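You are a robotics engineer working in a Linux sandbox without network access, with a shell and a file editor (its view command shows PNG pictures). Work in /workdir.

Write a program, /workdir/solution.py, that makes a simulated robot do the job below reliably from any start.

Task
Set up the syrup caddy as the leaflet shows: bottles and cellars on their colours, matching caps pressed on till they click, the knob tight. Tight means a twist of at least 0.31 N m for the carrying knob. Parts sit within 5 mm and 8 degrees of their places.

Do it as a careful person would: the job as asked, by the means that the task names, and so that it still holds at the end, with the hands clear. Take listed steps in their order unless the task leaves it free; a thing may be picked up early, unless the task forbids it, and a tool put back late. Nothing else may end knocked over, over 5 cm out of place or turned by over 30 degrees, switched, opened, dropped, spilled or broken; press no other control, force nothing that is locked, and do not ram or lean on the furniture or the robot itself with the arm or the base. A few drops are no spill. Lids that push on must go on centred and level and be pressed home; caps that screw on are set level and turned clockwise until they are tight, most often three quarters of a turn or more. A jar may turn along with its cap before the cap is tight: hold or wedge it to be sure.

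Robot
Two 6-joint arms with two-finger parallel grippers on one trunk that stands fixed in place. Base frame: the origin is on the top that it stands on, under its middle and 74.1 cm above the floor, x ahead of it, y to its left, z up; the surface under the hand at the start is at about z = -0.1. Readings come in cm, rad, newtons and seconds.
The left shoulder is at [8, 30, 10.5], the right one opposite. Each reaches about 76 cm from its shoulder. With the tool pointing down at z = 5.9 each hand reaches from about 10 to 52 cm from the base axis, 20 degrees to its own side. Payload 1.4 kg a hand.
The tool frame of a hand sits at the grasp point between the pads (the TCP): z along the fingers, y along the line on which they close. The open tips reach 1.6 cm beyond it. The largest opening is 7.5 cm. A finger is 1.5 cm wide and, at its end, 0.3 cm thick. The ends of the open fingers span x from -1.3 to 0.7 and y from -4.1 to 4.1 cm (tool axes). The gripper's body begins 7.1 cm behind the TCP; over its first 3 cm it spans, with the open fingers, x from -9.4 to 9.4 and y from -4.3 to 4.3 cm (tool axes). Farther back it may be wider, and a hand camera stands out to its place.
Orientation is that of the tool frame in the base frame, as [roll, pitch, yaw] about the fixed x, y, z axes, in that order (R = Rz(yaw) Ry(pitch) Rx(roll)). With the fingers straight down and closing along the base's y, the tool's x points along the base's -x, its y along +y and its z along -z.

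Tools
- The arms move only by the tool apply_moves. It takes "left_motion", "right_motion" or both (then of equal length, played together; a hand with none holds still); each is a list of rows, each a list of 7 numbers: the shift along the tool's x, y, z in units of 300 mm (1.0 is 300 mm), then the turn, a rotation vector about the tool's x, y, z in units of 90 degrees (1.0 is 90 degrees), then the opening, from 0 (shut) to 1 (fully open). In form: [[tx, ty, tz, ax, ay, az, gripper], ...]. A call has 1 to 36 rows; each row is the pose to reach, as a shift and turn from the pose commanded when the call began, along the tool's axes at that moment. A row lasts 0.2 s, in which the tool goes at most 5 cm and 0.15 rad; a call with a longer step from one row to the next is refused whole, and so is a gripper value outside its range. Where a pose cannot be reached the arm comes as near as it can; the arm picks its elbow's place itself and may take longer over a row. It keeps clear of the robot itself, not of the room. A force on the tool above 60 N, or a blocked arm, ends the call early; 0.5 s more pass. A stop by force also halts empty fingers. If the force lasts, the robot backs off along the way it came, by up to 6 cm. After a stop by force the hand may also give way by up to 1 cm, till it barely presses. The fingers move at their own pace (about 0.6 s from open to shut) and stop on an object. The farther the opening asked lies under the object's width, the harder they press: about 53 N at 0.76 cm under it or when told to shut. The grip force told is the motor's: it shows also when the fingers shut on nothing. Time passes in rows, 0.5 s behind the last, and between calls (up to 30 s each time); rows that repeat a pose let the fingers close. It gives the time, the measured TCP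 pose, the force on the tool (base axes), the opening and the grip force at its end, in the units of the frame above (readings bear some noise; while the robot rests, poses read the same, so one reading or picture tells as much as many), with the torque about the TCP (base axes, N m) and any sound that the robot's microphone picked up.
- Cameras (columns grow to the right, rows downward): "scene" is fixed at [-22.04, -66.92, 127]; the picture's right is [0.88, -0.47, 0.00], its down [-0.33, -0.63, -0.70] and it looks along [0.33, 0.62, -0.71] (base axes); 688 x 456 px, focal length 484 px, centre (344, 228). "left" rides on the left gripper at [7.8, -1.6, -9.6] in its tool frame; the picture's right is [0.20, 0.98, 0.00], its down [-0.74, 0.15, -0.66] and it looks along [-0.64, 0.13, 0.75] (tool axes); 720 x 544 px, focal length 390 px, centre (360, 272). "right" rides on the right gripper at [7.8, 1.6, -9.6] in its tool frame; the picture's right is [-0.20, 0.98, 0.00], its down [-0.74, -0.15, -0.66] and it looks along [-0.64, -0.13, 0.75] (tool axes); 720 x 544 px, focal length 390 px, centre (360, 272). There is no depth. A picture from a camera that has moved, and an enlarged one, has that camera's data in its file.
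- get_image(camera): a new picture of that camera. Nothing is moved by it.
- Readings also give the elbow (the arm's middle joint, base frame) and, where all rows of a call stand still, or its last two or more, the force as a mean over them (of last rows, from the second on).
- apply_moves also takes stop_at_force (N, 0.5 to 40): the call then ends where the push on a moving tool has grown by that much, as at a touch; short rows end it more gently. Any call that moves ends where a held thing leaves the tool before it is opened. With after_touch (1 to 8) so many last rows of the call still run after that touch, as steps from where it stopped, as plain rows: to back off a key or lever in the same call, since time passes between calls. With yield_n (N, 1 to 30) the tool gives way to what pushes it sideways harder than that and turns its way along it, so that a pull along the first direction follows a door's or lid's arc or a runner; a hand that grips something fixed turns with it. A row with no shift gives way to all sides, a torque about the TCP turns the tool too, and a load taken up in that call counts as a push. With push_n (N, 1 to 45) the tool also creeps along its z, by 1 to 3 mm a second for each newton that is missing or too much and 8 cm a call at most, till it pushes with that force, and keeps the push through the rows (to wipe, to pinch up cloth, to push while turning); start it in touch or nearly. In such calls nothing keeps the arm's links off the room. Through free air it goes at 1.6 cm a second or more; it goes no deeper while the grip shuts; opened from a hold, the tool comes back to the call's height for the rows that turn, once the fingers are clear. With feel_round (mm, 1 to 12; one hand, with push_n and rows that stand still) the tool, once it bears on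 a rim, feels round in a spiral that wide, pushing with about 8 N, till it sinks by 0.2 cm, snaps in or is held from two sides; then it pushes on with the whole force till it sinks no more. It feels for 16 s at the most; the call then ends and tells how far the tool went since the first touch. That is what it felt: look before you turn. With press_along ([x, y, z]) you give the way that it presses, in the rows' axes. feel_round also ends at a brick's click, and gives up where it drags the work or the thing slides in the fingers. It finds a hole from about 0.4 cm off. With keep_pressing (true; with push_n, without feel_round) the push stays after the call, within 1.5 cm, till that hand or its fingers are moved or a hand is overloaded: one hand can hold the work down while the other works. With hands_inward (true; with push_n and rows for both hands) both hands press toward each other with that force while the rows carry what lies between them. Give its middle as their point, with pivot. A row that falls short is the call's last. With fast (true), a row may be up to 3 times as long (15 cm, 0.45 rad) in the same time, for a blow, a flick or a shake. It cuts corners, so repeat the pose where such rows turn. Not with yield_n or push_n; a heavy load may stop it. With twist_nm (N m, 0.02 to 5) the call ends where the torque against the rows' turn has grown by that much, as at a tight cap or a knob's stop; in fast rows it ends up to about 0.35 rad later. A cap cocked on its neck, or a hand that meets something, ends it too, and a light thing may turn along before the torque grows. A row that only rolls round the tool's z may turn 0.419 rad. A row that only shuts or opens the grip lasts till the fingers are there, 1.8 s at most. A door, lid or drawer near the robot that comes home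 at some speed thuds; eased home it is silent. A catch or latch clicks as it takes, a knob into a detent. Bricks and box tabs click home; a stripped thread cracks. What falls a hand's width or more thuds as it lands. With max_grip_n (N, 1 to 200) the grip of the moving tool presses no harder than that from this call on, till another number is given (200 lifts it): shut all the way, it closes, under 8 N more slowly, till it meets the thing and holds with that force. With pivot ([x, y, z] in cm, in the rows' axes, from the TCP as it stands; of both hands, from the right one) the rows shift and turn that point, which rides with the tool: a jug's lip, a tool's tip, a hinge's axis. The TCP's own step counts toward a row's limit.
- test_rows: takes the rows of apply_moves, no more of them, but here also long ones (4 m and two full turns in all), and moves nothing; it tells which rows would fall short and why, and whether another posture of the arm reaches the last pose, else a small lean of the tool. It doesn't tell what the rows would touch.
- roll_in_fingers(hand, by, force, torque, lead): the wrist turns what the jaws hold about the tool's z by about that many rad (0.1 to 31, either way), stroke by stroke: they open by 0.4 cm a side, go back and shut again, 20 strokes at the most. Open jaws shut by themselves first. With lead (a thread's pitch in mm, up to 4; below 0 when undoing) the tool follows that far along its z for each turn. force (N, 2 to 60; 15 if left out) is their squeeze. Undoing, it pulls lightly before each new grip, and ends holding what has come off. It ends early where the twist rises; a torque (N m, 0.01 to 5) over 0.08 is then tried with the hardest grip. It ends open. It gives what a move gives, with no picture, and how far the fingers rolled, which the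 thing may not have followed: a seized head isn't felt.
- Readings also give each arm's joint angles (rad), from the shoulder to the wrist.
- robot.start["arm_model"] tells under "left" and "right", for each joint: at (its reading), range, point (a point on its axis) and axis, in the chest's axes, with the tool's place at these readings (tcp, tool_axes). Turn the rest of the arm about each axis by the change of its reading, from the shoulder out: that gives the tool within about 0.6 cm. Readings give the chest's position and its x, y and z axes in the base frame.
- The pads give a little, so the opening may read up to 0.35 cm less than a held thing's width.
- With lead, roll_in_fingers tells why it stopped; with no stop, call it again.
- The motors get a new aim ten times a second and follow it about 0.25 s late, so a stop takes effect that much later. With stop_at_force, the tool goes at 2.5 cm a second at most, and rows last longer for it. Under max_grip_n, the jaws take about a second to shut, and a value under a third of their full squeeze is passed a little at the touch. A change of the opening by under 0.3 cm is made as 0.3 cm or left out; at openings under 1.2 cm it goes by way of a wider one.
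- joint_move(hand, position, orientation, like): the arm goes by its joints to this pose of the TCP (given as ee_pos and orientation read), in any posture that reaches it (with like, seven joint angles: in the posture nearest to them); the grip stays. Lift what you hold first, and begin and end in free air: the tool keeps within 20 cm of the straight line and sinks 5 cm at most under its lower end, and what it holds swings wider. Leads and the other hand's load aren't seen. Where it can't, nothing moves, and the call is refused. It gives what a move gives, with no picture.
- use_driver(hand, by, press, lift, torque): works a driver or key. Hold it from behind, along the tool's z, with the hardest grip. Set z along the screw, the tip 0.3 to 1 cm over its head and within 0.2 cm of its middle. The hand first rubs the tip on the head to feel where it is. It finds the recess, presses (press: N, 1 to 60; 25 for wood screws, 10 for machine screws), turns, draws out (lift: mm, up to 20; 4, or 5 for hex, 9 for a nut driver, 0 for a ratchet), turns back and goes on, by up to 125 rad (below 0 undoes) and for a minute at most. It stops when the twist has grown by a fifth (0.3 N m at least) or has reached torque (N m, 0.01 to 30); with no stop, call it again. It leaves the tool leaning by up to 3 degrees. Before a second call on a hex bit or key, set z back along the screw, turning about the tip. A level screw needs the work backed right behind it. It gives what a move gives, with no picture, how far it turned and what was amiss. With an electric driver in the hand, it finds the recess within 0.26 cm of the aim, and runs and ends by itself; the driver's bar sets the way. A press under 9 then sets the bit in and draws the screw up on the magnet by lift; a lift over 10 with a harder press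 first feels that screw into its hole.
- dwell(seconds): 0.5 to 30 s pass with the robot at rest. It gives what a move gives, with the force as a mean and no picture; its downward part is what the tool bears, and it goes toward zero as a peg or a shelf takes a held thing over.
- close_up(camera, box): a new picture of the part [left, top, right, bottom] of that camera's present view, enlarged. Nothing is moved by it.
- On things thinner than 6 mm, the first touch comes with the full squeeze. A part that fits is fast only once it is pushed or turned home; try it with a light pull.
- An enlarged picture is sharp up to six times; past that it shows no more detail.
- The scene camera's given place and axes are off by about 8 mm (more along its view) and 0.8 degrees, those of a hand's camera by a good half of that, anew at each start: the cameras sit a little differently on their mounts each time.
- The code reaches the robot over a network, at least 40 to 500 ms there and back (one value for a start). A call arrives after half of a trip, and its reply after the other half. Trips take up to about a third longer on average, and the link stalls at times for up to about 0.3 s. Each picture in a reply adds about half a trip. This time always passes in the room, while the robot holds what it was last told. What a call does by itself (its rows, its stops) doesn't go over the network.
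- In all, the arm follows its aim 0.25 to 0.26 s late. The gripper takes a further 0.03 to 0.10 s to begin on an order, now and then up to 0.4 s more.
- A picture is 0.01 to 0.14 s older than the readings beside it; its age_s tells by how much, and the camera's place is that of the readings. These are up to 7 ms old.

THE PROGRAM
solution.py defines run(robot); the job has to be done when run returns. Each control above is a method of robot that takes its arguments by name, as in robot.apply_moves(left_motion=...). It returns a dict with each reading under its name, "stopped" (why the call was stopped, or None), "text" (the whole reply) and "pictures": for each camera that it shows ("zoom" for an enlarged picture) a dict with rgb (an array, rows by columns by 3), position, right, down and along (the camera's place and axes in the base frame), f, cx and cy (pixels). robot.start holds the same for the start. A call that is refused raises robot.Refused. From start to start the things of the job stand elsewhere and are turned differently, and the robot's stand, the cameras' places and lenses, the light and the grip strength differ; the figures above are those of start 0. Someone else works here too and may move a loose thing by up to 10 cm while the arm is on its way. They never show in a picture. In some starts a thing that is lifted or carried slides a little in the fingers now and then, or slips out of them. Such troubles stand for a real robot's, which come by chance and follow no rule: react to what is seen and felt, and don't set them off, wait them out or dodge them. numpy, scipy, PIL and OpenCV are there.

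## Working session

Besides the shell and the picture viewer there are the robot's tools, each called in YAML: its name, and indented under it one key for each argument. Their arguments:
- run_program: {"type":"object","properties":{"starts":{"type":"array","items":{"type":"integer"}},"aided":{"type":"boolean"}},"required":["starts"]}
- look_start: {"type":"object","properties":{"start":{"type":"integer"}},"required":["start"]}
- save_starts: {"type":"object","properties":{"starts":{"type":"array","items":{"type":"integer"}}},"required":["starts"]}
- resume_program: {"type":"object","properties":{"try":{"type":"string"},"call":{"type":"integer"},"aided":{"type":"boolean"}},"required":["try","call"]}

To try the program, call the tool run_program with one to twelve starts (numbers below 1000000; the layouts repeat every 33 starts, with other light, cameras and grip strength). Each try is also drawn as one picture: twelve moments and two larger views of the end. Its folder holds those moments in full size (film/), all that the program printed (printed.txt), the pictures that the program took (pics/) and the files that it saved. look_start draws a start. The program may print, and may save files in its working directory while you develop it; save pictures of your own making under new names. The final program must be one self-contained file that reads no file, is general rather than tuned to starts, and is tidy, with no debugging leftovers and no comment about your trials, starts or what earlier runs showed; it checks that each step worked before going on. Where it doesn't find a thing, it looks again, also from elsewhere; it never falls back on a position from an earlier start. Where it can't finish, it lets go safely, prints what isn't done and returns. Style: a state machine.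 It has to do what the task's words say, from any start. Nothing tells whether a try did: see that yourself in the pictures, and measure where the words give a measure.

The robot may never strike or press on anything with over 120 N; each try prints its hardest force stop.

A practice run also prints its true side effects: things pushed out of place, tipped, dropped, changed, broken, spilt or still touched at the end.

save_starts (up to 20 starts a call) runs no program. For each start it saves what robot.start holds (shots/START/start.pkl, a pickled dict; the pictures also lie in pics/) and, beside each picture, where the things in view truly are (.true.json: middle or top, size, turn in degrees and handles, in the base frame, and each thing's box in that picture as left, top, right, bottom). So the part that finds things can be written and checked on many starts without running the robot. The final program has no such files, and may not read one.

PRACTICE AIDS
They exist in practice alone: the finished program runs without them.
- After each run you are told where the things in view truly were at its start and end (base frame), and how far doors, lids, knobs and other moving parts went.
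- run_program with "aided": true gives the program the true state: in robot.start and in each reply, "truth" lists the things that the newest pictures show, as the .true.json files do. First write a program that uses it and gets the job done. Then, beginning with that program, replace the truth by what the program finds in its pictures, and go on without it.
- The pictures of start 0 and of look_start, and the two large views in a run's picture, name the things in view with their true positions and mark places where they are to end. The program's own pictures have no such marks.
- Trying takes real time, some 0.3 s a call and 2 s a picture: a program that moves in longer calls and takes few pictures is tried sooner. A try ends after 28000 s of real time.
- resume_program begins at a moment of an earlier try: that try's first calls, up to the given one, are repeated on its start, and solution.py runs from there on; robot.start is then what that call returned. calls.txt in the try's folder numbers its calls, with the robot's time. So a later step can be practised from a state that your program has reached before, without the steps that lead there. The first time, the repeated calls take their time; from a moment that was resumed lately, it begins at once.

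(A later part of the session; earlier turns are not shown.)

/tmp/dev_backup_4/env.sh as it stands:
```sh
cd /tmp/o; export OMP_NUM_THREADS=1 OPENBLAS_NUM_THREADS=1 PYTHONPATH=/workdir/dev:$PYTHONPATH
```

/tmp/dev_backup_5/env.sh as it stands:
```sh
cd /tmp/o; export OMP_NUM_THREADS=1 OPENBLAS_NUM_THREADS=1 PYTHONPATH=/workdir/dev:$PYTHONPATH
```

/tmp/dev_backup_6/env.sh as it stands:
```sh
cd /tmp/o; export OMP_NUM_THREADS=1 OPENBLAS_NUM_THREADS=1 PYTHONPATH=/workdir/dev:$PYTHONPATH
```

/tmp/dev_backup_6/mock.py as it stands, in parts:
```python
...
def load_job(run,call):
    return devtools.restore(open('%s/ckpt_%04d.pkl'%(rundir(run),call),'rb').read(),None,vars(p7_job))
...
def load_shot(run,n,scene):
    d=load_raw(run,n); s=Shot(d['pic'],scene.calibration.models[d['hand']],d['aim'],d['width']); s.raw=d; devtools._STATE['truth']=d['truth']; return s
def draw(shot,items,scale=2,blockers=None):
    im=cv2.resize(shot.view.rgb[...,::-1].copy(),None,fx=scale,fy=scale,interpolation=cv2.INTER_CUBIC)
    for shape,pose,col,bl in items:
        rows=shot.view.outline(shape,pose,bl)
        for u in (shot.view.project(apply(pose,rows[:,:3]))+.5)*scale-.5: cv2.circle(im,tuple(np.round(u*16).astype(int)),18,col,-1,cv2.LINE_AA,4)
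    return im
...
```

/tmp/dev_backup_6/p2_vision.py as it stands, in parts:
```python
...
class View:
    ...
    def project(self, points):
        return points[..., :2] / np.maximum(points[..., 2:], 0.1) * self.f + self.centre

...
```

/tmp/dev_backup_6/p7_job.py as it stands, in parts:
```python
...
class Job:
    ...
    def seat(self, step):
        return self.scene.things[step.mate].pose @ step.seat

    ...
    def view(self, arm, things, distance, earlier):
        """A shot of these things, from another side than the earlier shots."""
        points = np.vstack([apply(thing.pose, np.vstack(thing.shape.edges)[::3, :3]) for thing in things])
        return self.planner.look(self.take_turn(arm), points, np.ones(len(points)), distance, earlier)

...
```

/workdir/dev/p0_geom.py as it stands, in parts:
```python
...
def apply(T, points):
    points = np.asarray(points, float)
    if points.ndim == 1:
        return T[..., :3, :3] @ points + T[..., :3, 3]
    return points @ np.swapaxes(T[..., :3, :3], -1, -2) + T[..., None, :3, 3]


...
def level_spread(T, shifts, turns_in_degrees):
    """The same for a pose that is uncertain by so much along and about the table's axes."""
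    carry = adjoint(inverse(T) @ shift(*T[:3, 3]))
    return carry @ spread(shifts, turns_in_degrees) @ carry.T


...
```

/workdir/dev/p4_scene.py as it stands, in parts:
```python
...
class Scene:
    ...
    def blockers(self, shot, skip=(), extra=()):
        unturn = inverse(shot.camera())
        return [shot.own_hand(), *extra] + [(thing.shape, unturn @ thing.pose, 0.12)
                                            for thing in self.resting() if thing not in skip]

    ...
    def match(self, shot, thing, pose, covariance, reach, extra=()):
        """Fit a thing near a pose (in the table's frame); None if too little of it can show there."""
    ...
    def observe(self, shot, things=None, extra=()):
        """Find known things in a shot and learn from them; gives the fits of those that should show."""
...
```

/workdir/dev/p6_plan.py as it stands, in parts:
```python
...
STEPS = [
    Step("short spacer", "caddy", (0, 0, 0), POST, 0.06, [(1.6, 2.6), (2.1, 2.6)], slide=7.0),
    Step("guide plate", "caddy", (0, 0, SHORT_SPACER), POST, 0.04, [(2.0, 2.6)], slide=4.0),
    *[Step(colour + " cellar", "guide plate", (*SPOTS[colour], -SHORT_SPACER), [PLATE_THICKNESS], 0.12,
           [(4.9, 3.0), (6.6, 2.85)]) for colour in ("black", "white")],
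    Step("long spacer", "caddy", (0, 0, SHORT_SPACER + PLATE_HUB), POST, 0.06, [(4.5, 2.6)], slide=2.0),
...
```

```bash
cd /workdir/dev; cat p2_vision.py; cat build.py ed.py mock.py judge.py
```

```text
from p1_shapes import *  # DEV


# ------------------------------------------------------------------ vision

def camera_pose(picture):
    T = shift(*picture["position"])
    u, _, vt = np.linalg.svd(np.array([picture[axis] for axis in ("right", "down", "along")]).T)
    T[:3, :3] = u @ vt
    return T


class Fit:
    """A shape's pose in a camera's frame, and how well the picture bears it out."""

    def __init__(self, pose, seen=0, quality=0.0, rows=None, paint=()):
        self.pose, self.seen, self.quality = pose, seen, quality
        self.rows = rows    # its evidence: six weighted equations for a small change of the pose
        self.paint = paint  # whether each point of its painted faces that shows has the right colour


class View:
    """A picture, and the fitting of shapes to its edges. Poses here are in the camera's frame."""

    def __init__(self, picture):
        self.rgb = picture["rgb"]
        self.f, self.centre = picture["f"], np.array([picture["cx"], picture["cy"]]) - 0.5
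        self.size = np.array(self.rgb.shape[1::-1])

    @functools.lru_cache(maxsize=18)
    def layer(self, blur):
        return cv2.GaussianBlur(self.rgb.astype(np.float32), (0, 0), blur)

    def project(self, points):
        return points[..., :2] / np.maximum(points[..., 2:], 0.1) * self.f + self.centre

    def free(self, blocker):
        """A mask of the picture that is 1 where the blocker does not hide the view."""
        u, v = np.meshgrid(*[np.arange(3.5, size, 8) for size in self.size])
        rays = np.c_[(np.c_[u.ravel(), v.ravel()] - self.centre) / self.f, np.ones(u.size)]
        mask = self.visible(40 * rays, [blocker]).reshape(u.shape).astype(np.float32)
        return cv2.resize(cv2.erode(mask, np.ones((3, 3))), tuple(self.size))

    def inside(self, uv, border=3):
        return ((uv > border) & (uv < self.size - 1 - border)).all(-1)

    def sample(self, uv, blur=0.8):
        flat = uv.reshape(-1, uv.shape[-2], 2).astype(np.float32)
        colours = cv2.remap(self.layer(blur), flat, None, cv2.INTER_LINEAR, borderMode=cv2.BORDER_REPLICATE)
        return colours.reshape(uv.shape[:-1] + (3,))

    def visible(self, points, blockers, own=None):
        """Which of these points show; own is the (shape, pose) that they lie on."""
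        clear = self.inside(self.project(points)) & (points[:, 2] > 2)
        for shape, pose, grow in list(blockers) + ([(*own, -0.06)] if own else []):
            if clear.any():
                local = inverse(pose)
                clear[clear] = ~shape.hides(local[:3, 3], apply(local, points[clear]), grow)
        return clear

    def outline(self, shape, pose, blockers):
        rows = shape.outline(inverse(pose)[:3, 3])
        return rows[self.visible(apply(pose, rows[:, :3]), blockers, (shape, pose))]

    def trace(self, rows, pose):
        """The edge points in the picture, with their directions along and across."""
        uv = self.project(apply(pose, rows[:, :3]))
        along = unit(self.project(apply(pose, rows[:, :3] + 0.01 * rows[:, 3:6])) - uv)
        across = along[..., ::-1] * (-1, 1)
        outward = self.project(apply(pose, rows[:, :3] + 0.01 * rows[:, 6:9])) - uv
        return uv, along, across * np.where((across * outward).sum(-1) < 0, -1, 1)[..., None]

    @staticmethod
    def contrast(inner, outer, tint):
        step = inner - outer
        return np.where(tint.any(-1), (step * tint).sum(-1), np.sqrt((step * step).sum(-1)))

    def search(self, shape, pose, blockers, offsets, step):
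        """The poses among pose @ offsets (about step cm apart) whose edges agree best with the picture."""
        rows = self.outline(shape, pose, blockers)
        if len(rows) < 8:
            return [pose]
        rows = rows[np.linspace(0, len(rows) - 1, min(len(rows), 90)).astype(int)]
        pixels = step * self.f / np.linalg.norm(apply(pose, shape.middle))
        blur = 0.8 * 2 ** int(np.clip(np.round(np.log2(pixels / 2.0)), 0, 3))
        poses = pose @ offsets
        _, along, across = self.trace(rows, pose)
        uv = self.project(apply(poses, rows[:, :3]))
        inner, outer, ahead, behind = (self.sample(uv + d * blur, blur) for d in (-across, across, along, -along))
        normal, tangent = self.contrast(inner, outer, rows[:, 9:]), np.linalg.norm(ahead - behind, axis=-1)
        floor = 2.0 + 0.03 * (inner + outer).sum(-1) / 3
        score = (np.maximum(normal - 0.7 * tangent, 0) / (np.abs(normal) + floor) * self.inside(uv)).mean(1)
        best = []
        for _ in range(3):
            k = score.argmax()
            best.append(poses[k])
            score[np.abs(uv - uv[k]).max((1, 2)) < 2.2 * pixels] = -1
        return best

    def find_edges(self, rows, pose, reach):
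        """The strongest edge within reach pixels of each point."""
        uv, along, across = self.trace(rows, pose)
        steps = np.arange(-reach - 1, reach + 1.1, 0.5)
        line = uv[:, None] + steps[:, None] * across[:, None]
        before, middle, after = (self.sample(line + k * along[:, None]) for k in (-1.2, 0, 1.2))
        colour = (before + middle + after) / 3
        strength = self.contrast(colour[:, :-2], colour[:, 2:], rows[:, None, 9:])
        steps = steps[1:-1]
        peak = (strength[:, 1:-1] >= strength[:, :-2]) & (strength[:, 1:-1] >= strength[:, 2:])
        k = (np.sqrt(np.maximum(strength[:, 1:-1], 0)) * peak * np.exp(-0.5 * (steps[1:-1] / reach) ** 2)).argmax(1) + 1
        i = np.arange(len(k))
        a, b, c = strength[i, k - 1], strength[i, k], strength[i, k + 1]
        offset = steps[k] + 0.5 * np.clip(0.5 * (a - c) / np.minimum(a - 2 * b + c, -1e-6), -1, 1)
        sideways = np.linalg.norm(after[i, k + 1] - before[i, k + 1], axis=1) / 2.4
        clean = peak[i, k - 1] & (b > 2.5 + 0.02 * colour[i, k + 1].mean(1)) & (b > 1.7 * sideways)
        return uv + offset[:, None] * across, across, clean

    def fit(self, shape, pose, blockers, covariance, expected=None, reach=4.0):
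        """Refine a pose on the edges; the covariance tells how far it may lie from the expected one."""
        expected = pose if expected is None else expected
        scale = self.f / np.linalg.norm(apply(pose, shape.middle))
        noise = 0.45 + 0.008 * scale
        prior = np.zeros((7, 7))
        prior[:6, :6], prior[6, 6] = np.linalg.inv(covariance), (0.5 * noise) ** -2
        swell = 0.0
        for stage, window in enumerate((reach * noise * 1.6, 4.0 * noise, 3.0 * noise)):
            if stage < 2:
                rows = self.outline(shape, pose, blockers)
            if len(rows) < 8:
                return Fit(pose)
            edge, across, clean = self.find_edges(rows, pose, window)
            for _ in range(3):
                points = apply(pose, rows[:, :3])
                miss = ((self.project(points) - edge) * across).sum(1) + swell
                pull = np.c_[across, -(across * points[:, :2]).sum(1) / points[:, 2]] * self.f / points[:, 2:]
                pull = pull @ pose[:3, :3]
                slope = np.c_[pull, np.cross(rows[:, :3], pull), np.ones(len(rows))]
                weight = clean / (1 + (miss / (0.25 * window)) ** 2) / noise ** 2
                state = np.r_[to_vector(inverse(expected) @ pose), swell]
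                change = -np.linalg.solve(slope.T @ (weight[:, None] * slope) + prior,
                                          slope.T @ (weight * miss) + prior @ state)
                pose, swell = pose @ from_vector(change[:6]), swell + change[6]
        miss += slope @ change
        matched = clean & (np.abs(miss) < 1.3 * noise)
        system = np.c_[slope[:, 6], slope[:, :6], miss] * np.sqrt(weight)[:, None]
        system = np.vstack([system, np.r_[1, np.zeros(6), swell] * np.sqrt(prior[6, 6])])
        paint = self.painted(shape, pose, blockers)
        quality = matched.mean() / shape.crisp * (min(1.0, 2 * paint.mean()) if len(paint) >= 5 else 1.0)
        return Fit(pose, len(rows), quality, np.linalg.qr(system, mode="r")[1:7, 1:], paint)

    def locate(self, shape, pose, blockers, covariance, offsets, step):
        """Search round a pose, then refine the best candidates."""
        fits = [self.fit(shape, start, blockers, covariance, pose)
                for start in self.search(shape, pose, blockers, offsets, step)]
        most = max(fit.seen for fit in fits)
        return max(fits, key=lambda fit: fit.quality * min(1.0, fit.seen / (0.8 * most + 1)))

    def painted(self, shape, pose, blockers):
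        rows = shape.faces[(unit(inverse(pose)[:3, 3] - shape.faces[:, :3]) * shape.faces[:, 3:6]).sum(1) > 0.33]
        rows = rows[self.visible(apply(pose, rows[:, :3]), blockers, (shape, pose))]
        if not len(rows):
            return np.zeros(0, bool)
        return has_paint(self.sample(self.project(apply(pose, rows[:, :3]))[None]), *rows[:, 6:].T)[0]


def has_paint(rgb, middle, tolerance, least):
    hue, saturation, value = np.moveaxis(cv2.cvtColor(rgb / 255, cv2.COLOR_RGB2HSV), -1, 0)
    return (np.abs(wrap(hue - middle, 360)) < tolerance) & (saturation > least) & (value > 0.1)


def grid(step, x=0.0, y=0.0, z=0.0, pitch=0.0, yaw=0.0, lever=5.0, about=(0, 0, 0)):
    """Pose offsets up to these bounds, about step cm apart for points at the lever's distance."""
    axes = [np.arange(-np.floor(bound / size + 0.5), np.floor(bound / size + 0.5) + 1) * size
            for bound, size in zip((x, y, z, 0, pitch, yaw), [step] * 3 + [step / lever] * 3)]
    offsets = from_vector(np.stack(np.meshgrid(*axes), -1).reshape(-1, 6))
    return shift(*about) @ offsets @ inverse(shift(*about))
"""build.py [final | dev [resume RUN CALL] [extra.py]]"""
import sys,glob,re,base64,zlib,os
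os.chdir(os.path.dirname(os.path.abspath(__file__)))
args=sys.argv[1:]; final=args[:1]==['final']
out=[]
for f in sorted(glob.glob('p[0-9]_*.py')):
    lines=[l for l in open(f).read().split('\n') if not re.match(r'from p\d_\w+ import',l)]
    if final: lines=[l for l in lines if not l.rstrip().endswith('# DEV')]
    out.append('\n'.join(lines).strip('\n'))
src='\n\n\n'.join(out)+'\n'
if not final:
    src+='\n'+open('devtools.py').read()+'\nCKPT=None\n'
    if 'resume' in args:
        k=args.index('resume'); a,_,b=args[k+1].partition(':'); run=glob.glob('../runs/%03d_start%s'%(int(a),b or '*'))[0]
        src+='CKPT=%r\n'%base64.b64encode(zlib.compress(open('%s/ckpt_%04d.pkl'%(run,int(args[k+2])),'rb').read()))
        print('try',os.path.basename(run),'call',args[k+2])
    src+='''
STOP=%r
def experiment(job,label): job.work(getattr(job,label))
def run(robot):
    robot=Counting(robot)
    if CKPT: job,label=restore(zlib.decompress(base64.b64decode(CKPT)),robot,globals())
    else:
        pickle.dump({k:v for k,v in robot.start.items()},open('start.pkl','wb')); job,label=Job(robot),'begin'
    try: experiment(job,label)
    except Exception:
        import traceback; trace(traceback.format_exc()); raise
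'''%next((a[5:] for a in args if a.startswith('stop=')),'-')
    for a in args:
        if a.endswith('.py'): src+=open(a).read()
compile(src,'solution.py','exec')
open('../solution.py','w').write(src); print(len(src.split('\n')),'lines')
import os
def sub(p,*pairs):
    p=os.path.join('/workdir/dev',p); s=open(p).read()
    for a,b in zip(pairs[::2],pairs[1::2]):
        assert s.count(a)==1,(s.count(a),a)
        s=s.replace(a,b)
    open(p,'w').write(s)
def between(p,a,b,new):
    p=os.path.join('/workdir/dev',p); s=open(p).read(); i=s.index(a); j=s.index(b,i) if b else len(s)
    open(p,'w').write(s[:i]+new+s[j:])
"""Offline helpers: a kinematic stand-in for the robot, and loading of saved shots."""
import devtools,builtins,pickle,glob,time
builtins.STOP='-'
from p7_job import *
import p7_job
from common import *
from devtools import NAMES
builtins.checkpoint=lambda job,label: None
class Mock:
    class Refused(Exception): pass
    def __init__(s,n):
        s.start=start(n); s.cmd={h:read_pose(s.start,h) for h in HANDS}; s.r={k:v for k,v in s.start.items() if k!='pictures'}; s.r['text']=''; s.rows=0; s.calls=0
        s.mount={h:inverse(s.cmd[h])@camera_pose(s.start['pictures'][h]) for h in HANDS}; s.held={h:0 for h in HANDS}
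    def reply(s):
        for h in HANDS:
            s.r[h+'_ee_pos']=s.cmd[h][:3,3].tolist(); s.r[h+'_orientation']=Rotation.from_matrix(s.cmd[h][:3,:3]).as_euler('xyz').tolist()
        s.calls+=1; s.r['t']=s.rows*.2+s.calls*.65; return dict(s.r)
    def apply_moves(s,**kw):
        for h in HANDS:
            if h+'_motion' in kw:
                R=np.array(kw[h+'_motion']); assert 1<=len(R)<=36; T=s.cmd[h]@from_vector(R[:,:6]*Arm.ROW_UNITS); A=np.concatenate([s.cmd[h][None],T]); D=to_vector(inverse(A[:-1])@A[1:])
                assert np.linalg.norm(D[:,:3],axis=1).max()<5 and np.linalg.norm(D[:,3:],axis=1).max()<.15,(np.linalg.norm(D[:,3:],axis=1).max())
                s.cmd[h]=T[-1]; s.rows+=len(R); s.r[h+'_gripper_width']=max(R[-1,6]*7.5,s.held[h])
        return s.reply()
    def joint_move(s,hand,position,orientation,like): 
        s.cmd[hand]=read_pose({hand+'_ee_pos':position,hand+'_orientation':orientation},hand); return s.reply()
    def get_image(s,camera):
        C=s.cmd[camera]@s.mount[camera]
        return {'pictures':{camera:dict(s.start['pictures'][camera],position=C[:3,3],right=C[:3,0],down=C[:3,1],along=C[:3,2])}}
def oracle(job,n):
    devtools._STATE['truth']=truth(n)
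    for name,t in job.scene.things.items():
        p=true_of(name)
        if p is not None: t.rests_at(shift(p[0],p[1],t.rest)@turn(2,p[3]*DEG),.1,1)
def rundir(run):
    a,_,b=str(run).partition(':'); return glob.glob('/workdir/runs/%03d_start%s'%(int(a),b or '*'))[0]
def load_job(run,call):
    return devtools.restore(open('%s/ckpt_%04d.pkl'%(rundir(run),call),'rb').read(),None,vars(p7_job))
def load_raw(run,n):
    d=pickle.load(open('%s/shot_%03d.pkl'%(rundir(run),n),'rb')); d['pic']['rgb']=cv2.imdecode(d['pic']['rgb'],1); return d
def load_shot(run,n,scene):
    d=load_raw(run,n); s=Shot(d['pic'],scene.calibration.models[d['hand']],d['aim'],d['width']); s.raw=d; devtools._STATE['truth']=d['truth']; return s
def draw(shot,items,scale=2,blockers=None):
    im=cv2.resize(shot.view.rgb[...,::-1].copy(),None,fx=scale,fy=scale,interpolation=cv2.INTER_CUBIC)
    for shape,pose,col,bl in items:
        rows=shot.view.outline(shape,pose,bl)
        for u in (shot.view.project(apply(pose,rows[:,:3]))+.5)*scale-.5: cv2.circle(im,tuple(np.round(u*16).astype(int)),18,col,-1,cv2.LINE_AA,4)
    return im
def draw_scene(shot,scene,scale=2,extra=()):
    U=inverse(shot.camera()@shot.slip)
    return draw(shot,[(t.shape,U@t.pose,(255,0,255),scene.blockers(shot,[t],[(e[0],e[1],0) for e in extra])) for t in scene.resting()]+[(e[0],e[1],(0,255,255),[shot.own_hand()]) for e in extra],scale)
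"""judge.py RUN : final errors by the last known truth (aided runs)"""
from mock import *
import sys,os
for d in sorted(glob.glob('/workdir/runs/%03d_start*'%int(sys.argv[1])),key=lambda d:int(d.split('start')[-1])):
    n=d.split('start')[-1]; last=sorted(glob.glob(d+'/ckpt_*'))[-1]; job,_=load_job('%s:%s'%(sys.argv[1],n),int(last[-8:-4]))
    c=true_of('caddy'); C=shift(c[0],c[1],c[2]+1.2)@turn(2,c[3]*DEG); out=[]
    for st in STEPS:
        k=st.name.split(); at=np.r_[SPOTS[k[0]],CAP_SEAT*(k[1]=='cap')] if k[0] in SPOTS else st.seat[:3,3]
        p=true_of(st.name); e=apply(inverse(C),p[:3])-at
        out.append((np.linalg.norm(e),p[4],st.name))
    print(n,'plate yaw',wrap(true_of('guide plate')[3]-c[3],180),' '.join('%s %.2f/%d'%(s,e,t) for e,t,s in sorted(out)[::-1] if e>.25 or t>2))
```

```bash
cd /workdir; cat dev/devtools.py; cat dev/tr.sh; grep -n "" runs/037_start114/trace.txt | sed -n '60,140p' | cut -c1-260
```

```text
# development aids (not part of the final program)
import pickle, time as _time, builtins, io, base64, zlib, copy, sys, os
import numpy as np, cv2
np.set_printoptions(precision=2, suppress=True, linewidth=220)
_LOG=[]; _T0=_time.time(); _STATE={'t':0,'calls':0,'n':0,'truth':{},'file':None,'live':False}
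def _fmt(a):
    if isinstance(a,(float,np.floating)): return '%.2f'%a
    return str(a)
def trace(*a):
    line='[%d|%.0f|%.0f] '%(_STATE['calls'],_STATE['t'],_time.process_time())+' '.join(map(_fmt,a))
    if _STATE['live']:
        with open('trace.txt','a') as f: f.write(line+'\n')
    else: print(line)
def heard(arm):
    r=arm.reply; _STATE['t']=r['t']
    extra=[l for l in r['text'].split('\n') if l.strip() and not l.startswith(('left_','right_','chest','t:','stops so far','left joints allow','right joints allow'))]
    if extra: trace('   heard',extra)
def keep(arm,picture):
    _STATE['n']+=1
    d=dict(hand=arm.hand,aim=arm.aim,width=arm.width(),pic=dict(picture,rgb=cv2.imencode('.png',picture['rgb'])[1]),truth=copy.deepcopy(_STATE['truth']),
           load=arm.load and arm.load.name,load_pose=arm.load_pose,errors=arm.model.errors.copy(),mount=arm.model.mount)
    pickle.dump(d,open('shot_%03d.pkl'%_STATE['n'],'wb')); trace('shot',_STATE['n'],arm.hand)
NAMES={'caddy':'syrup caddy base','yellow bottle':'maple syrup bottle','red bottle':'cherry syrup bottle','blue bottle':'blueberry syrup bottle','green bottle':'apple syrup bottle',
 'white cellar':'small salt cellar','black cellar':'small pepper cellar','guide plate':'guide plate','short spacer':'short spacer','long spacer':'long spacer','sign':'hotcake sign','knob':'carrying knob',
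 **{c+' cap':c+' pour cap' for c in('yellow','red','blue','green')}}
def true_of(name):
    t=_STATE['truth'].get(NAMES[name])
    if not t: return None
    p=np.array(t['centre'][:2]+[t['foot_top_z'][0]],float)
    if name=='caddy':
        a=np.radians(t['yaw']); p[:2]-=0.8*np.array([-np.sin(a),np.cos(a)])
    return np.r_[p,t['yaw'],t['tilt']]
class Counting:
    def __init__(self,robot):
        self._r=robot; self.start=robot.start; self.Refused=robot.Refused; _STATE['live']=True; self._note(robot.start)
    def _note(self,r):
        for t in r.get('truth') or []:
            if 'size' in t: _STATE['truth'][t['name']]=t
    def __getattr__(self,name):
        if name.startswith('_'): raise AttributeError(name)
        def call(**kw):
            _STATE['calls']+=1; r=getattr(self._r,name)(**kw); self._note(r); return r
        return call
class _Pickler(pickle.Pickler):
    def persistent_id(self,o):
        if isinstance(o,Counting): return ('robot',)
        if isinstance(o,type) and _G.get(o.__name__) is o and o.__module__==_G['Job'].__module__: return ('class',o.__name__)
        if type(o).__name__=='View': return ('view',o.f,tuple(o.centre))
        if type(o).__name__=='Step': return ('step',o.name)
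        if type(o).__name__=='Shape': return ('shape',self.shapes[id(o)])
def checkpoint(job,label):
    b=io.BytesIO(); p=_Pickler(b); p.shapes={id(t.shape):n for n,t in job.scene.things.items()}
    for arm in job.arms: arm.reply={k:v for k,v in arm.reply.items() if k!='pictures'}
    if label=='next_step':
        for s in job.scene.calibration.shots: s.view=None
    p.dump((job,label,dict(_STATE))); open('ckpt_%04d.pkl'%_STATE['calls'],'wb').write(b.getvalue()); trace('=====',label,job.step and job.step.name)
    if label in('survey','report'):
        import resource; trace('memory',resource.getrusage(0).ru_maxrss/1024)
def restore(data,robot,g):
    class R: start=None
    shapes={t.name:t.shape for t in g['make_things']()}
    class U(pickle.Unpickler):
        def persistent_load(self,i):
            if i[0]=='robot': return robot
            if i[0]=='class': return g[i[1]]
            if i[0]=='view': return g['View'](dict(rgb=np.zeros((544,720,3),np.uint8),f=i[1],cx=i[2][0]+.5,cy=i[2][1]+.5))
            if i[0]=='step': return next(s for s in g['STEPS'] if s.name==i[1])
            return shapes[i[1]]
    job,label,state=U(io.BytesIO(data)).load(); state.pop('live'); _STATE.update(state)
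    job.planner.__dict__.setdefault('barred',{a:[] for a in job.arms})
    if not hasattr(job.planner,'yard'):
        import collections; job.planner.yard=None
        if not hasattr(job.planner,'stands'): job.planner.stands=collections.defaultdict(list); job.planner.trays={}
        if job.planner.footprints: job.planner.fence()
    return job,label
_G=globals()
for _n in('trace','heard','keep','true_of','checkpoint'): setattr(builtins,_n,globals()[_n])
#!/bin/bash
# tr.sh RUN START [from-pattern] : filtered trace
f=$(ls /workdir/runs/$(printf %03d $1)_start$2/trace.txt)
sed -n "/${3:-.}/,\$p" $f | grep -v -e '\] shot' -e settle -e 'stroke True' -e '===== \(next\|release\|insert\|check\|line\|press\)' -e 'review \[\]' | sed 's/np.float64//g; s/array//g; s/  */ /g; s/\([0-9]\.[0-9][0-9]\)[0-9]*/\1/g' | cut -c1-${W:-200}
60:[56|140|42]   at yellow bottle [45.19 23.04  0.42 -0.36] [ 45.   23.1   0.1 -86.    0. ]
61:[56|140|42]   at green bottle [38.16 33.16  0.4  -0.  ] [ 38.   33.1   0.1 -86.    0. ]
62:[56|140|42]   at blue bottle [44.74 30.07  0.39 -0.68] [ 44.5  30.1   0.1 -86.    0. ]
63:[56|140|42]   at knob [ 34.4  -26.88   0.43  -0.24] [ 34.4 -26.8   0.1 -86.    0. ]
64:[56|140|42]   at sign [ 28.27 -25.31   0.39  93.69] [ 28.3 -25.2   0.1 -86.    0. ]
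65:[56|140|42]   at short spacer [ 31.95 -15.1    0.39  -0.07] [ 31.9 -15.    0.1 -85.    0. ]
66:[56|140|42]   at long spacer [ 33.99 -20.38   0.4    0.13] [ 34.  -20.3   0.1 -86.    0. ]
67:[56|140|42]   at black cellar [39.71 20.14  0.4  -0.25] [ 39.6  20.2   0.1 -18.    0. ]
68:[56|140|42]   at white cellar [26.2  19.11  0.43 -0.27] [26.1 19.2  0.1 84.   0. ]
69:[56|140|42] ===== next_step None
70:[56|140|42] ===== pick short spacer
71:[56|140|44] grasp left rank 0 score -1.06 tilt 20 take -0.23 set -0.65 slide 5.7 False
72:[59|178|44] shot 21 left
73:[59|178|44] hover (101, 0.8217821782178217) [ 0.    0.02  0.01  0.   -0.   -0.  ]
74:[59|178|44] review [] 0 0
75:[61|180|45] shot 22 left
76:[61|180|45] hover (101, 0.7524752475247525) [-0.01  0.01  0.01 -0.   -0.   -0.  ]
77:[61|180|45] review [] 0 0
78:[62|182|45]    settle [ 0.14  0.08 -0.12] [-0.18 -0.27  0.3  -0.18 -0.33 -0.3 ]
79:[63|184|45] gripped 2.48 2.60 28.70 [ 0.09  0.14 -0.18]
80:[64|186|45] ===== line_up short spacer
81:[66|189|45] shot 23 left
82:[66|189|45] in hand (64, 0.7, array([-0.02,  0.16, -0.01, -0.65, -0.57,  0.24])) (70, 0.5, array([ 0.33,  0.02, -0.4 , -0.13,  0.05,  0.25])) [  36.3    5.6   15.1 -120.     1. ]
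83:[66|189|45] follow (198, 1.12, array([-0.07, -0.02,  0.  , -0.02, -0.02,  0.13])) (198, 1.12, array([-0.09, -0.03,  0.03, -0.03,  0.01,  0.2 ]))
84:[66|189|45] review [] 198 0.90
85:[66|189|45]    settle [ 0.17 -0.15 -0.11] [ 0.13 -0.4   0.38 -0.27  0.14  0.22]
86:[67|191|45]    settle [ 0.04  0.08 -0.12] [-0.01 -0.31  0.02 -0.07  0.01 -0.27]
87:[68|191|45] shot 24 left
88:[68|191|45] in hand (66, 0.68, array([ 0.  ,  0.01,  0.  , -0.08, -0.28,  0.03])) (65, 0.78, array([ 0.05, -0.  , -0.08,  0.47,  1.79, -0.74])) [  36.2    5.9   15.1 -120.     1. ]
89:[68|191|46] follow (204, 1.13, array([-0.03, -0.05, -0.01, -0.01, -0.01,  0.02])) (204, 1.13, array([-0.04, -0.05,  0.  , -0.02,  0.01,  0.02]))
90:[68|191|46] review [] 205 0.91
91:[68|191|46] ===== insert short spacer
92:[68|191|46]    settle [0.03 0.21 2.1 ] [-0.01 -0.31  0.02 -0.07  0.01 -0.27]
93:[69|193|46]    settle [-0.05 -0.01  0.04] [-0.02 -0.22  0.01 -0.06 -0.08  0.11]
94:[70|194|46]    settle [ 0.07 -0.01  0.04] [-0.09 -0.18  0.06 -0.01 -0.3  -0.22]
95:[72|197|46] peck 0 [0. 0.] [-0.06 -0.02  0.39] [ 0.09 -0.07 -0.45] [ 1.7 -0.5  0.9]
96:[73|200|46]    heard ['stopped in row 8 (left hand): the held thing left the tool; the commanded pose is now the measured one']
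97:[73|200|46] TROUBLE insert stopped in row 8 (left hand): the held thing left the tool; the commanded pose is now the measured one [  36.2    5.7    0.9 -126.     0. ]
98:[73|200|46] ===== recover short spacer
99:[75|203|46] ===== survey short spacer
100:[75|203|46] memory 327.12
101:[75|203|46] toppled short spacer []
102:[79|213|46] shot 25 left
103:[82|223|47] shot 26 left
104:[84|228|47] shot 27 left
105:[84|228|49] find short spacer [(0.0, [35.9, -24.5]), (0.1, [53.1, -3.9]), (0.0, [53.6, -9.0]), (0.09, [53.0, -6.9]), (0.08, [56.3, -6.9]), (0.11, [59.2, -8.3]), (0.07, [57.8, 4.1]), (0.17, [54.1, 7.3]), (0.11, [53.5, -4.2]), (0.07, [53.8, -9.4]), (0.13, [5
106:[84|228|61] toppled short spacer [(0.42, [34.0, 15.3, 1.9], [-0.1, 1.0, -0.0]), (0.37, [33.6, 18.1, 2.2], [0.1, -1.0, 0.0]), (0.37, [37.6, 6.4, 1.4], [-0.5, -0.8, -0.0]), (0.34, [37.5, 5.3, 1.9], [-1.0, -0.0, 0.0]), (0.29, [37.9, 6.1, 1.9], [-0.5, -0.9, -0
107:[86|247|61] shot 28 left
108:[89|256|62] shot 29 left
109:[91|261|63] shot 30 left
110:[91|261|65] find short spacer [(0.21, [53.5, -3.9]), (0.17, [53.8, -9.2]), (0.0, [35.9, -24.5]), (0.0, [27.9, 25.5]), (0.12, [53.0, -7.0]), (0.15, [57.6, -9.5]), (0.0, [40.1, 30.2]), (0.13, [55.9, -6.6]), (0.19, [53.8, -3.9]), (0.19, [54.1, -9.4]), (0.15, 
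111:[91|261|91] toppled short spacer [(0.55, [35.5, 0.2, 1.2], [0.7, 0.7, -0.2]), (0.38, [34.5, 15.3, 1.8], [-0.0, 1.0, -0.1]), (0.38, [35.3, 0.3, 1.4], [0.6, 0.7, -0.2]), (0.35, [26.4, -11.3, 1.9], [-1.0, -0.0, -0.0]), (0.32, [45.8, -12.3, 1.3], [1.0, 0.1, 0.
112:[95|299|91] shot 31 right
113:[97|305|91] shot 32 right
114:[100|314|92] shot 33 right
115:[100|314|95] find short spacer [(0.21, [53.4, -3.8]), (0.17, [53.8, -9.2]), (0.0, [27.9, 25.5]), (0.11, [52.9, -6.9]), (0.0, [40.1, 30.2]), (0.14, [39.4, -37.9]), (0.16, [57.4, -9.5]), (0.11, [48.0, -26.1]), (0.19, [53.9, -3.9]), (0.2, [54.0, -9.3]), (0.12
116:[100|314|113] toppled short spacer [(0.4, [62.6, -5.6, 1.3], [-1.0, -0.1, 0.3]), (0.39, [62.3, -6.1, 1.5], [-1.0, -0.1, 0.3]), (0.38, [61.1, -4.4, 1.7], [-0.6, -0.8, 0.2]), (0.36, [38.8, -12.9, 2.2], [1.0, 0.1, -0.0]), (0.36, [63.0, -4.9, 1.1], [-0.9, -0.3
117:[103|342|114] shot 34 left
118:[105|346|115] shot 35 left
119:[107|352|115] shot 36 left
120:[107|352|119] find short spacer [(0.2, [53.5, -3.8]), (0.18, [53.9, -9.2]), (0.12, [53.5, -6.3]), (0.0, [28.6, 45.2]), (0.0, [31.6, 49.6]), (0.07, [27.4, 43.1]), (0.14, [39.6, -38.0]), (0.16, [52.5, 19.8]), (0.19, [53.8, -3.8]), (0.19, [54.1, -9.3]), (0.13
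121:[107|352|154] toppled short spacer [(0.54, [55.7, 18.3, 2.1], [-0.1, -1.0, 0.1]), (0.53, [53.9, 18.4, 1.9], [-0.1, -1.0, 0.1]), (0.5, [62.9, 13.0, 1.9], [0.1, 1.0, -0.1]), (0.44, [55.9, 24.5, 2.4], [-0.2, 1.0, 0.1]), (0.44, [54.6, 23.5, 1.9], [0.0, 1.0, -0
122:[107|352|154]   at short spacer None [  36.2    5.7    0.9 -126.     0. ]
123:[107|352|154] ===== next_step short spacer
124:[107|352|154] ===== pick short spacer
125:[107|352|154] TROUBLE pick the short spacer was not found [  36.2    5.7    0.9 -126.     0. ]
126:[107|352|154] ===== recover short spacer
127:[107|352|154] ===== survey short spacer
128:[107|352|154] memory 327.75
129:[107|352|154] toppled short spacer []
130:[110|389|154] shot 37 left
131:[112|396|155] shot 38 left
132:[115|407|156] shot 39 left
133:[115|407|157] find short spacer [(0.0, [36.6, -23.5]), (0.09, [28.5, 17.0]), (0.0, [42.3, 21.4]), (0.0, [40.6, -13.1]), (0.1, [52.5, -6.7]), (0.0, [15.3, -20.4]), (0.15, [57.3, 7.0]), (0.0, [53.4, -8.7]), (0.0, [36.7, -23.8]), (0.12, [28.2, 17.4]), (0.0, [
134:[115|407|168] toppled short spacer [(0.32, [36.1, 4.3, 1.9], [0.5, 0.8, 0.0]), (0.31, [36.8, 12.3, 1.6], [-0.9, 0.4, -0.1]), (0.31, [35.4, -1.3, 1.7], [0.9, -0.3, -0.0]), (0.3, [37.4, 4.7, 1.7], [-0.6, 0.8, -0.1]), (0.3, [36.8, 12.3, 1.6], [-0.9, 0.4, -0.1
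135:[117|424|169] shot 40 left
136:[119|428|170] shot 41 left
137:[121|435|170] shot 42 left
138:[121|435|172] find short spacer [(0.0, [36.6, -23.5]), (0.16, [53.8, -4.0]), (0.0, [39.1, 29.2]), (0.11, [53.6, -9.4]), (0.08, [55.8, -4.7]), (0.0, [42.3, 20.9]), (0.08, [32.0, -29.2]), (0.0, [22.8, 23.1]), (0.0, [36.7, -23.8]), (0.13, [53.8, -4.0]), (0.16
139:[121|435|199] toppled short spacer [(0.37, [53.6, 3.5, 1.7], [-0.1, -1.0, 0.1]), (0.37, [37.5, 4.6, 1.8], [-0.9, 0.3, 0.0]), (0.33, [37.3, 4.5, 1.8], [-1.0, 0.3, 0.0]), (0.32, [46.9, -11.2, 1.6], [0.3, -0.9, -0.2]), (0.31, [54.8, -5.8, 1.9], [0.3, 0.9, -0.
140:[124|473|200] shot 43 right
```

```bash
cd /workdir; for d in runs/037_start* runs/035_start*; do echo $d; grep -a "check " $d/trace.txt | grep -av "^.*STATE" | awk '{print}' | cut -c1-60 | sed 's/.*check//' | awk '{printf "%s %s | ", $1,substr($2,1,4)}'; echo; done
```

```text
runs/037_start100
short spac | (50, 0.5) | (52, 0.65 | guide plat | (168, 0.82 | black cell | (113, 0.87 | white cell | (116, 1.03 | long spac | (81, 0.79 | knob  | (93, 0.91 | blue bott | (100, 0.83 | red bott | (100, 0.86 | yellow bott | (100, 0.86 | green bott | (100, 0.47 | the cadd | blue cap | (98, 0.69 | red cap | (100, 0.73 | yellow cap | (99, 0.82 | 
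runs/037_start102
short spac | (54, 0.57 | guide plat | (160, 0.87 | black cell | (115, 0.98 | white cell | (115, 0.91 | long spac | (85, 0.85 | knob  | (60, 0.91 | green bott | (102, 0.88 | blue bott | (100, 0.94 | red bott | (100, 0.93 | yellow bott | (100, 0.83 | green cap | (100, 0.74 | blue cap | (101, 0.73 | red cap | (101, 0.73 | yellow cap | (98, 0.86 | sign  | (81, 0.70 | (78, 0.89 | 
runs/037_start103
short spac | (58, 0.53 | (47, 0.68 | guide plat | (181, 0.87 | black cell | (110, 0.90 | white cell | (111, 0.96 | long spac | (79, 0.81 | knob  | (66, 0.78 | green bott | (104, 0.90 | blue bott | (104, 0.80 | red bott | (102, 0.98 | yellow bott | (98, 0.86 | green cap | (100, 0.61 | blue cap | (76, 0.78 | red cap | (101, 0.70 | yellow cap | False [ | (98, 0.87 | sign  | (68, 0.82 | 
runs/037_start105
short spac | (60, 0.51 | (54, 0.68 | guide plat | (88, 0.89 | black cell | (116, 0.96 | white cell | (95, 0.96 | long spac | (69, 0.53 | (99, 0.85 | knob  | False [-0. | (106, 0.79 | green bott | (100, 0.77 | blue bott | (102, 0.90 | red bott | (100, 0.85 | yellow bott | (102, 0.90 | green cap | (86, 0.79 | blue cap | (98, 0.83 | red cap | (97, 0.76 | yellow cap | (101, 0.83 | sign  | (81, 0.81 | 
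runs/037_start106
short spac | (57, 0.45 | (58, 0.65 | guide plat | (163, 0.86 | black cell | (109, 0.97 | white cell | (112, 0.94 | long spac | (86, 0.68 | knob  | (97, 0.96 | green bott | (100, 0.76 | blue bott | (99, 0.88 | red bott | (102, 0.95 | yellow bott | (102, 0.83 | green cap | (100, 0.69 | blue cap | (95, 0.72 | red cap | (100, 0.79 | yellow cap | (101, 0.78 | sign  | (81, 0.76 | 
runs/037_start108
short spac | (55, 0.72 | guide plat | (143, 0.88 | black cell | (114, 1.04 | white cell | (115, 0.92 | long spac | (79, 0.91 | knob  | False [-0. | (96, 0.84 | green bott | (102, 0.84 | blue bott | (102, 0.82 | red bott | (102, 0.84 | yellow bott | (102, 0.94 | green cap | (101, 0.66 | red cap | (95, 0.75 | yellow cap | (99, 0.75 | blue cap | (100, 0.68 | sign  | (81, 0.67 | 
runs/037_start111
short spac | False [-0. | (54, 0.70 | guide plat | (135, 0.89 | black cell | (115, 1.09 | white cell | (114, 0.95 | long spac | (87, 0.86 | knob  | False [ | (97, 0.88 | green bott | (100, 0.67 | blue bott | (100, 0.84 | red bott | (102, 0.96 | yellow bott | (102, 0.89 | green cap | (77, 0.71 | blue cap | (100, 0.72 | red cap | (101, 0.75 | yellow cap | (99, 0.84 | sign  | (70, 0.6) | 
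runs/037_start113
short spac | False [0.0 | (54, 0.61 | guide plat | (127, 0.85 | black cell | (114, 1.04 | white cell | (31, 0.84 | long spac | (80, 0.7) | knob  | (61, 0.78 | green bott | (102, 0.92 | blue bott | (81, 0.75 | red bott | (102, 1.01 | yellow bott | (80, 0.68 | green cap | (101, 0.74 | blue cap | (32, 0.87 | red cap | (98, 0.81 | yellow cap | False [-0. | (49, 0.93 | sign  | (53, 0.54 | (81, 0.96 | 
runs/037_start114

runs/037_start116
short spac | (61, 0.52 | (56, 0.5) | (61, 0.65 | guide plat | (138, 0.84 | black cell | (116, 1.08 | white cell | (115, 1.01 | long spac | (81, 0.64 | knob  | False [ | (111, 0.81 | green bott | (100, 0.82 | blue bott | (100, 0.85 | red bott | (102, 0.90 | yellow bott | (102, 0.93 | green cap | (100, 0.77 | blue cap | (100, 0.69 | red cap | (100, 0.79 | yellow cap | (99, 0.81 | sign  | (52, 0.38 | (81, 0.43 | (70, 0.84 | 
runs/037_start117
short spac | (62, 0.59 | guide plat | (150, 0.90 | black cell | (117, 1.04 | white cell | (114, 1.08 | long spac | (100, 0.82 | knob  | False [-0. | (98, 0.88 | green bott | (100, 0.73 | blue bott | (100, 0.86 | red bott | (91, 0.91 | yellow bott | (100, 0.72 | green cap | (101, 0.71 | blue cap | (94, 0.73 | red cap | (100, 0.82 | yellow cap | (101, 0.82 | sign  | (64, 0.45 | (81, 0.48 | (81, 0.12 | (81, 0.13 | 
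runs/037_start118
short spac | (60, 0.5) | (50, 0.6) | guide plat | (150, 0.9) | black cell | (111, 0.82 | white cell | (108, 0.87 | long spac | (80, 0.62 | knob  | (49, 0.89 | green bott | (102, 0.86 | blue bott | (80, 0.93 | red bott | (104, 0.90 | yellow bott | (94, 0.85 | green cap | (98, 0.79 | blue cap | False [ | (97, 0.83 | red cap | (99, 0.77 | yellow cap | (69, 0.86 | sign  | (66, 0.68 | 
runs/035_start38
short spac | (45, 0.68 | guide plat | (168, 0.81 | black cell | (114, 0.93 | white cell | (88, 0.83 | long spac | (79, 0.79 | knob  | False [0.0 | (100, 0.83 | green bott | (100, 0.67 | blue bott | (100, 0.87 | red bott | (104, 0.92 | yellow bott | (102, 0.79 | green cap | (97, 0.73 | blue cap | (96, 0.77 | red cap | (97, 0.72 | yellow cap | (97, 0.85 | sign  | (70, 0.74 | 
runs/035_start47
short spac | False [-0. | (55, 0.49 | (55, 0.52 | (57, 0.64 | guide plat | (137, 0.86 | black cell | (116, 0.99 | white cell | (31, 0.80 | long spac | (86, 0.54 | (72, 0.70 | knob  | False [ | (101, 0.74 | green bott | (104, 0.91 | blue bott | (87, 0.67 | red bott | (104, 0.94 | yellow bott | (80, 0.59 | green cap | (96, 0.82 | blue cap | (85, 0.89 | red cap | (94, 0.78 | yellow cap | False [0. | (96, 0.83 | sign  | (81, 0.53 | (70, 0.98 | 
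runs/035_start49
short spac | (56, 0.51 | (51, 0.58 | guide plat | (118, 0.90 | black cell | (110, 0.94 | white cell | (116, 1.08 | long spac | (81, 0.72 | knob  | False [ | (111, 0.83 | green bott | (102, 0.87 | blue bott | (102, 0.87 | red bott | (102, 0.84 | yellow bott | (102, 0.71 | green cap | (84, 0.72 | blue cap | (95, 0.77 | red cap | (91, 0.81 | yellow cap | (97, 0.85 | sign  | (81, 0.64 | 
runs/035_start51
short spac | (59, 0.40 | (50, 0.44 | (42, 0.64 | guide plat | (168, 0.89 | black cell | (116, 1.01 | white cell | (117, 1.12 | long spac | (82, 0.67 | knob  | (91, 0.82 | green bott | (102, 0.66 | blue bott | (100, 0.82 | red bott | (102, 0.98 | yellow bott | (102, 0.81 | green cap | (97, 0.72 | blue cap | (97, 0.74 | red cap | (95, 0.76 | yellow cap | (90, 0.84 | sign  | (81, 0.88 | 
runs/035_start66
short spac | False [-0. | (60, 0.51 | (54, 0.72 | guide plat | (145, 0.82 | black cell | (113, 0.88 | white cell | (117, 0.98 | long spac | (79, 0.70 | knob  | False [ | (100, 0.84 | green bott | (100, 0.71 | blue bott | (102, 0.83 | red bott | (100, 0.88 | yellow bott | (99, 0.94 | green cap | (75, 0.77 | blue cap | (97, 0.78 | red cap | (82, 0.86 | yellow cap | (97, 0.82 | sign  | (66, 0.93 | 
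runs/035_start68
short spac | (56, 0.48 | (58, 0.51 | (50, 0.54 | (57, 0.50 | guide plat | (129, 0.93 | white cell | (117, 0.82 | black cell | (110, 0.86 | long spac | (79, 0.60 | knob  | False [ | (95, 0.91 | green bott | (102, 0.75 | blue bott | (102, 0.76 | red bott | (102, 0.88 | yellow bott | (102, 0.81 | green cap | (78, 0.58 | blue cap | (97, 0.71 | red cap | (92, 0.85 | yellow cap | (95, 0.87 | sign  | (78, 0.53 | (70, 0.32 | (76, 0.68 | 
runs/035_start74
short spac | False [ | (45, 0.48 | (50, 0.68 | guide plat | (92, 0.92 | black cell | (112, 0.94 | white cell | (115, 1.01 | long spac | (79, 0.77 | knob  | False [-0. | (109, 0.80 | green bott | (102, 0.75 | blue bott | (100, 0.86 | red bott | (96, 0.89 | yellow bott | (100, 0.84 | green cap | (70, 0.72 | blue cap | (96, 0.77 | red cap | (51, 0.70 | yellow cap | (97, 0.82 | sign  | (81, 0.61 | 
runs/035_start76
short spac | (62, 0.51 | (51, 0.58 | guide plat | (159, 0.88 | black cell | (114, 0.87 | white cell | (110, 0.86 | long spac | (96, 0.80 | knob  | False [-0. | (104, 0.75 | green bott | (100, 0.74 | blue bott | (100, 0.85 | red bott | (102, 0.86 | yellow bott | (102, 0.78 | green cap | (97, 0.69 | blue cap | (97, 0.76 | red cap | (96, 0.76 | yellow cap | (96, 0.83 | sign  | (81, 0.70 | 
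runs/035_start77
short spac | False [-0. | (51, 0.62 | guide plat | (124, 0.82 | black cell | (117, 0.99 | white cell | (114, 0.88 | long spac | (77, 0.57 | knob  | (103, 0.81 | green bott | (102, 0.81 | blue bott | (100, 0.78 | red bott | (100, 0.82 | yellow bott | (104, 0.81 | green cap | (97, 0.74 | blue cap | (86, 0.81 | red cap | (96, 0.73 | yellow cap | (95, 0.8) | sign  | (72, 0.73 | 
runs/035_start78
short spac | False [-0. | (54, 0.62 | guide plat | (134, 0.87 | black cell | (116, 1.07 | white cell | (118, 0.99 | long spac | (79, 0.78 | knob  | False [-0. | (99, 0.80 | green bott | (100, 0.78 | blue bott | (100, 0.88 | red bott | (102, 0.98 | yellow bott | (102, 0.80 | green cap | (96, 0.75 | blue cap | (60, 0.88 | red cap | (97, 0.78 | yellow cap | (97, 0.87 | sign  | (81, 0.65 | 
runs/035_start79
short spac | (60, 0.76 | guide plat | (169, 0.84 | black cell | (94, 1.02 | white cell | (118, 0.88 | long spac | (77, 0.75 | knob  | (109, 0.83 | green bott | (102, 0.74 | blue bott | (102, 0.89 | red bott | (102, 0.95 | yellow bott | (104, 0.91 | green cap | (94, 0.77 | blue cap | (91, 0.83 | red cap | (95, 0.82 | yellow cap | (97, 0.85 | sign  | (56, 0.46 | (81, 0.58 | 
runs/035_start81
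short spac | (47, 0.57 | guide plat | (128, 0.85 | black cell | (117, 1.05 | white cell | (115, 1.01 | long spac | (82, 0.71 | knob  | False [-0. | (103, 0.78 | green bott | (102, 0.80 | blue bott | (100, 0.82 | red bott | (100, 0.86 | yellow bott | (98, 0.81 | green cap | (96, 0.76 | blue cap | (93, 0.78 | red cap | (97, 0.79 | yellow cap | (97, 0.84 | sign  | (81, 0.81 | 
```

```bash
. /workdir/dev/env.sh; cat > /tmp/o/seat1.py <<'E'
from mock import *
job,label=load_job('37:114',75); sc=job.scene
t=sc.things['short spacer']; seat=job.seat(STEPS[0]); tiles=[]
for n in (25,26,27,28,29,30):
    s=load_shot('37:114',n,sc); sc.observe(s)
    f=sc.match(s,t,seat,level_spread(seat,(.5,.5,.18),(.65,.65,3)),.6)
    print(n,f and (f.seen,f.quality))
    if f:
        im=draw(s,[(t.shape,f.pose,(255,0,255),sc.blockers(s,[t]))],4)
        u=(s.view.project(apply(f.pose,t.shape.middle))*4).astype(int)
        im=cv2.copyMakeBorder(im,200,200,200,200,0)[u[1]:u[1]+400,u[0]:u[0]+400]; tiles.append(im)
cv2.imwrite('/workdir/pics/m.png',np.hstack(tiles))
E
python /tmp/o/seat1.py
```

```text
25 (58, np.float64(0.6206896551724138))
26 (60, np.float64(0.6166666666666667))
27 (56, np.float64(0.625))
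28 (44, np.float64(0.6363636363636364))
29 (55, np.float64(0.8363636363636363))
30 (55, np.float64(0.6363636363636364))
```

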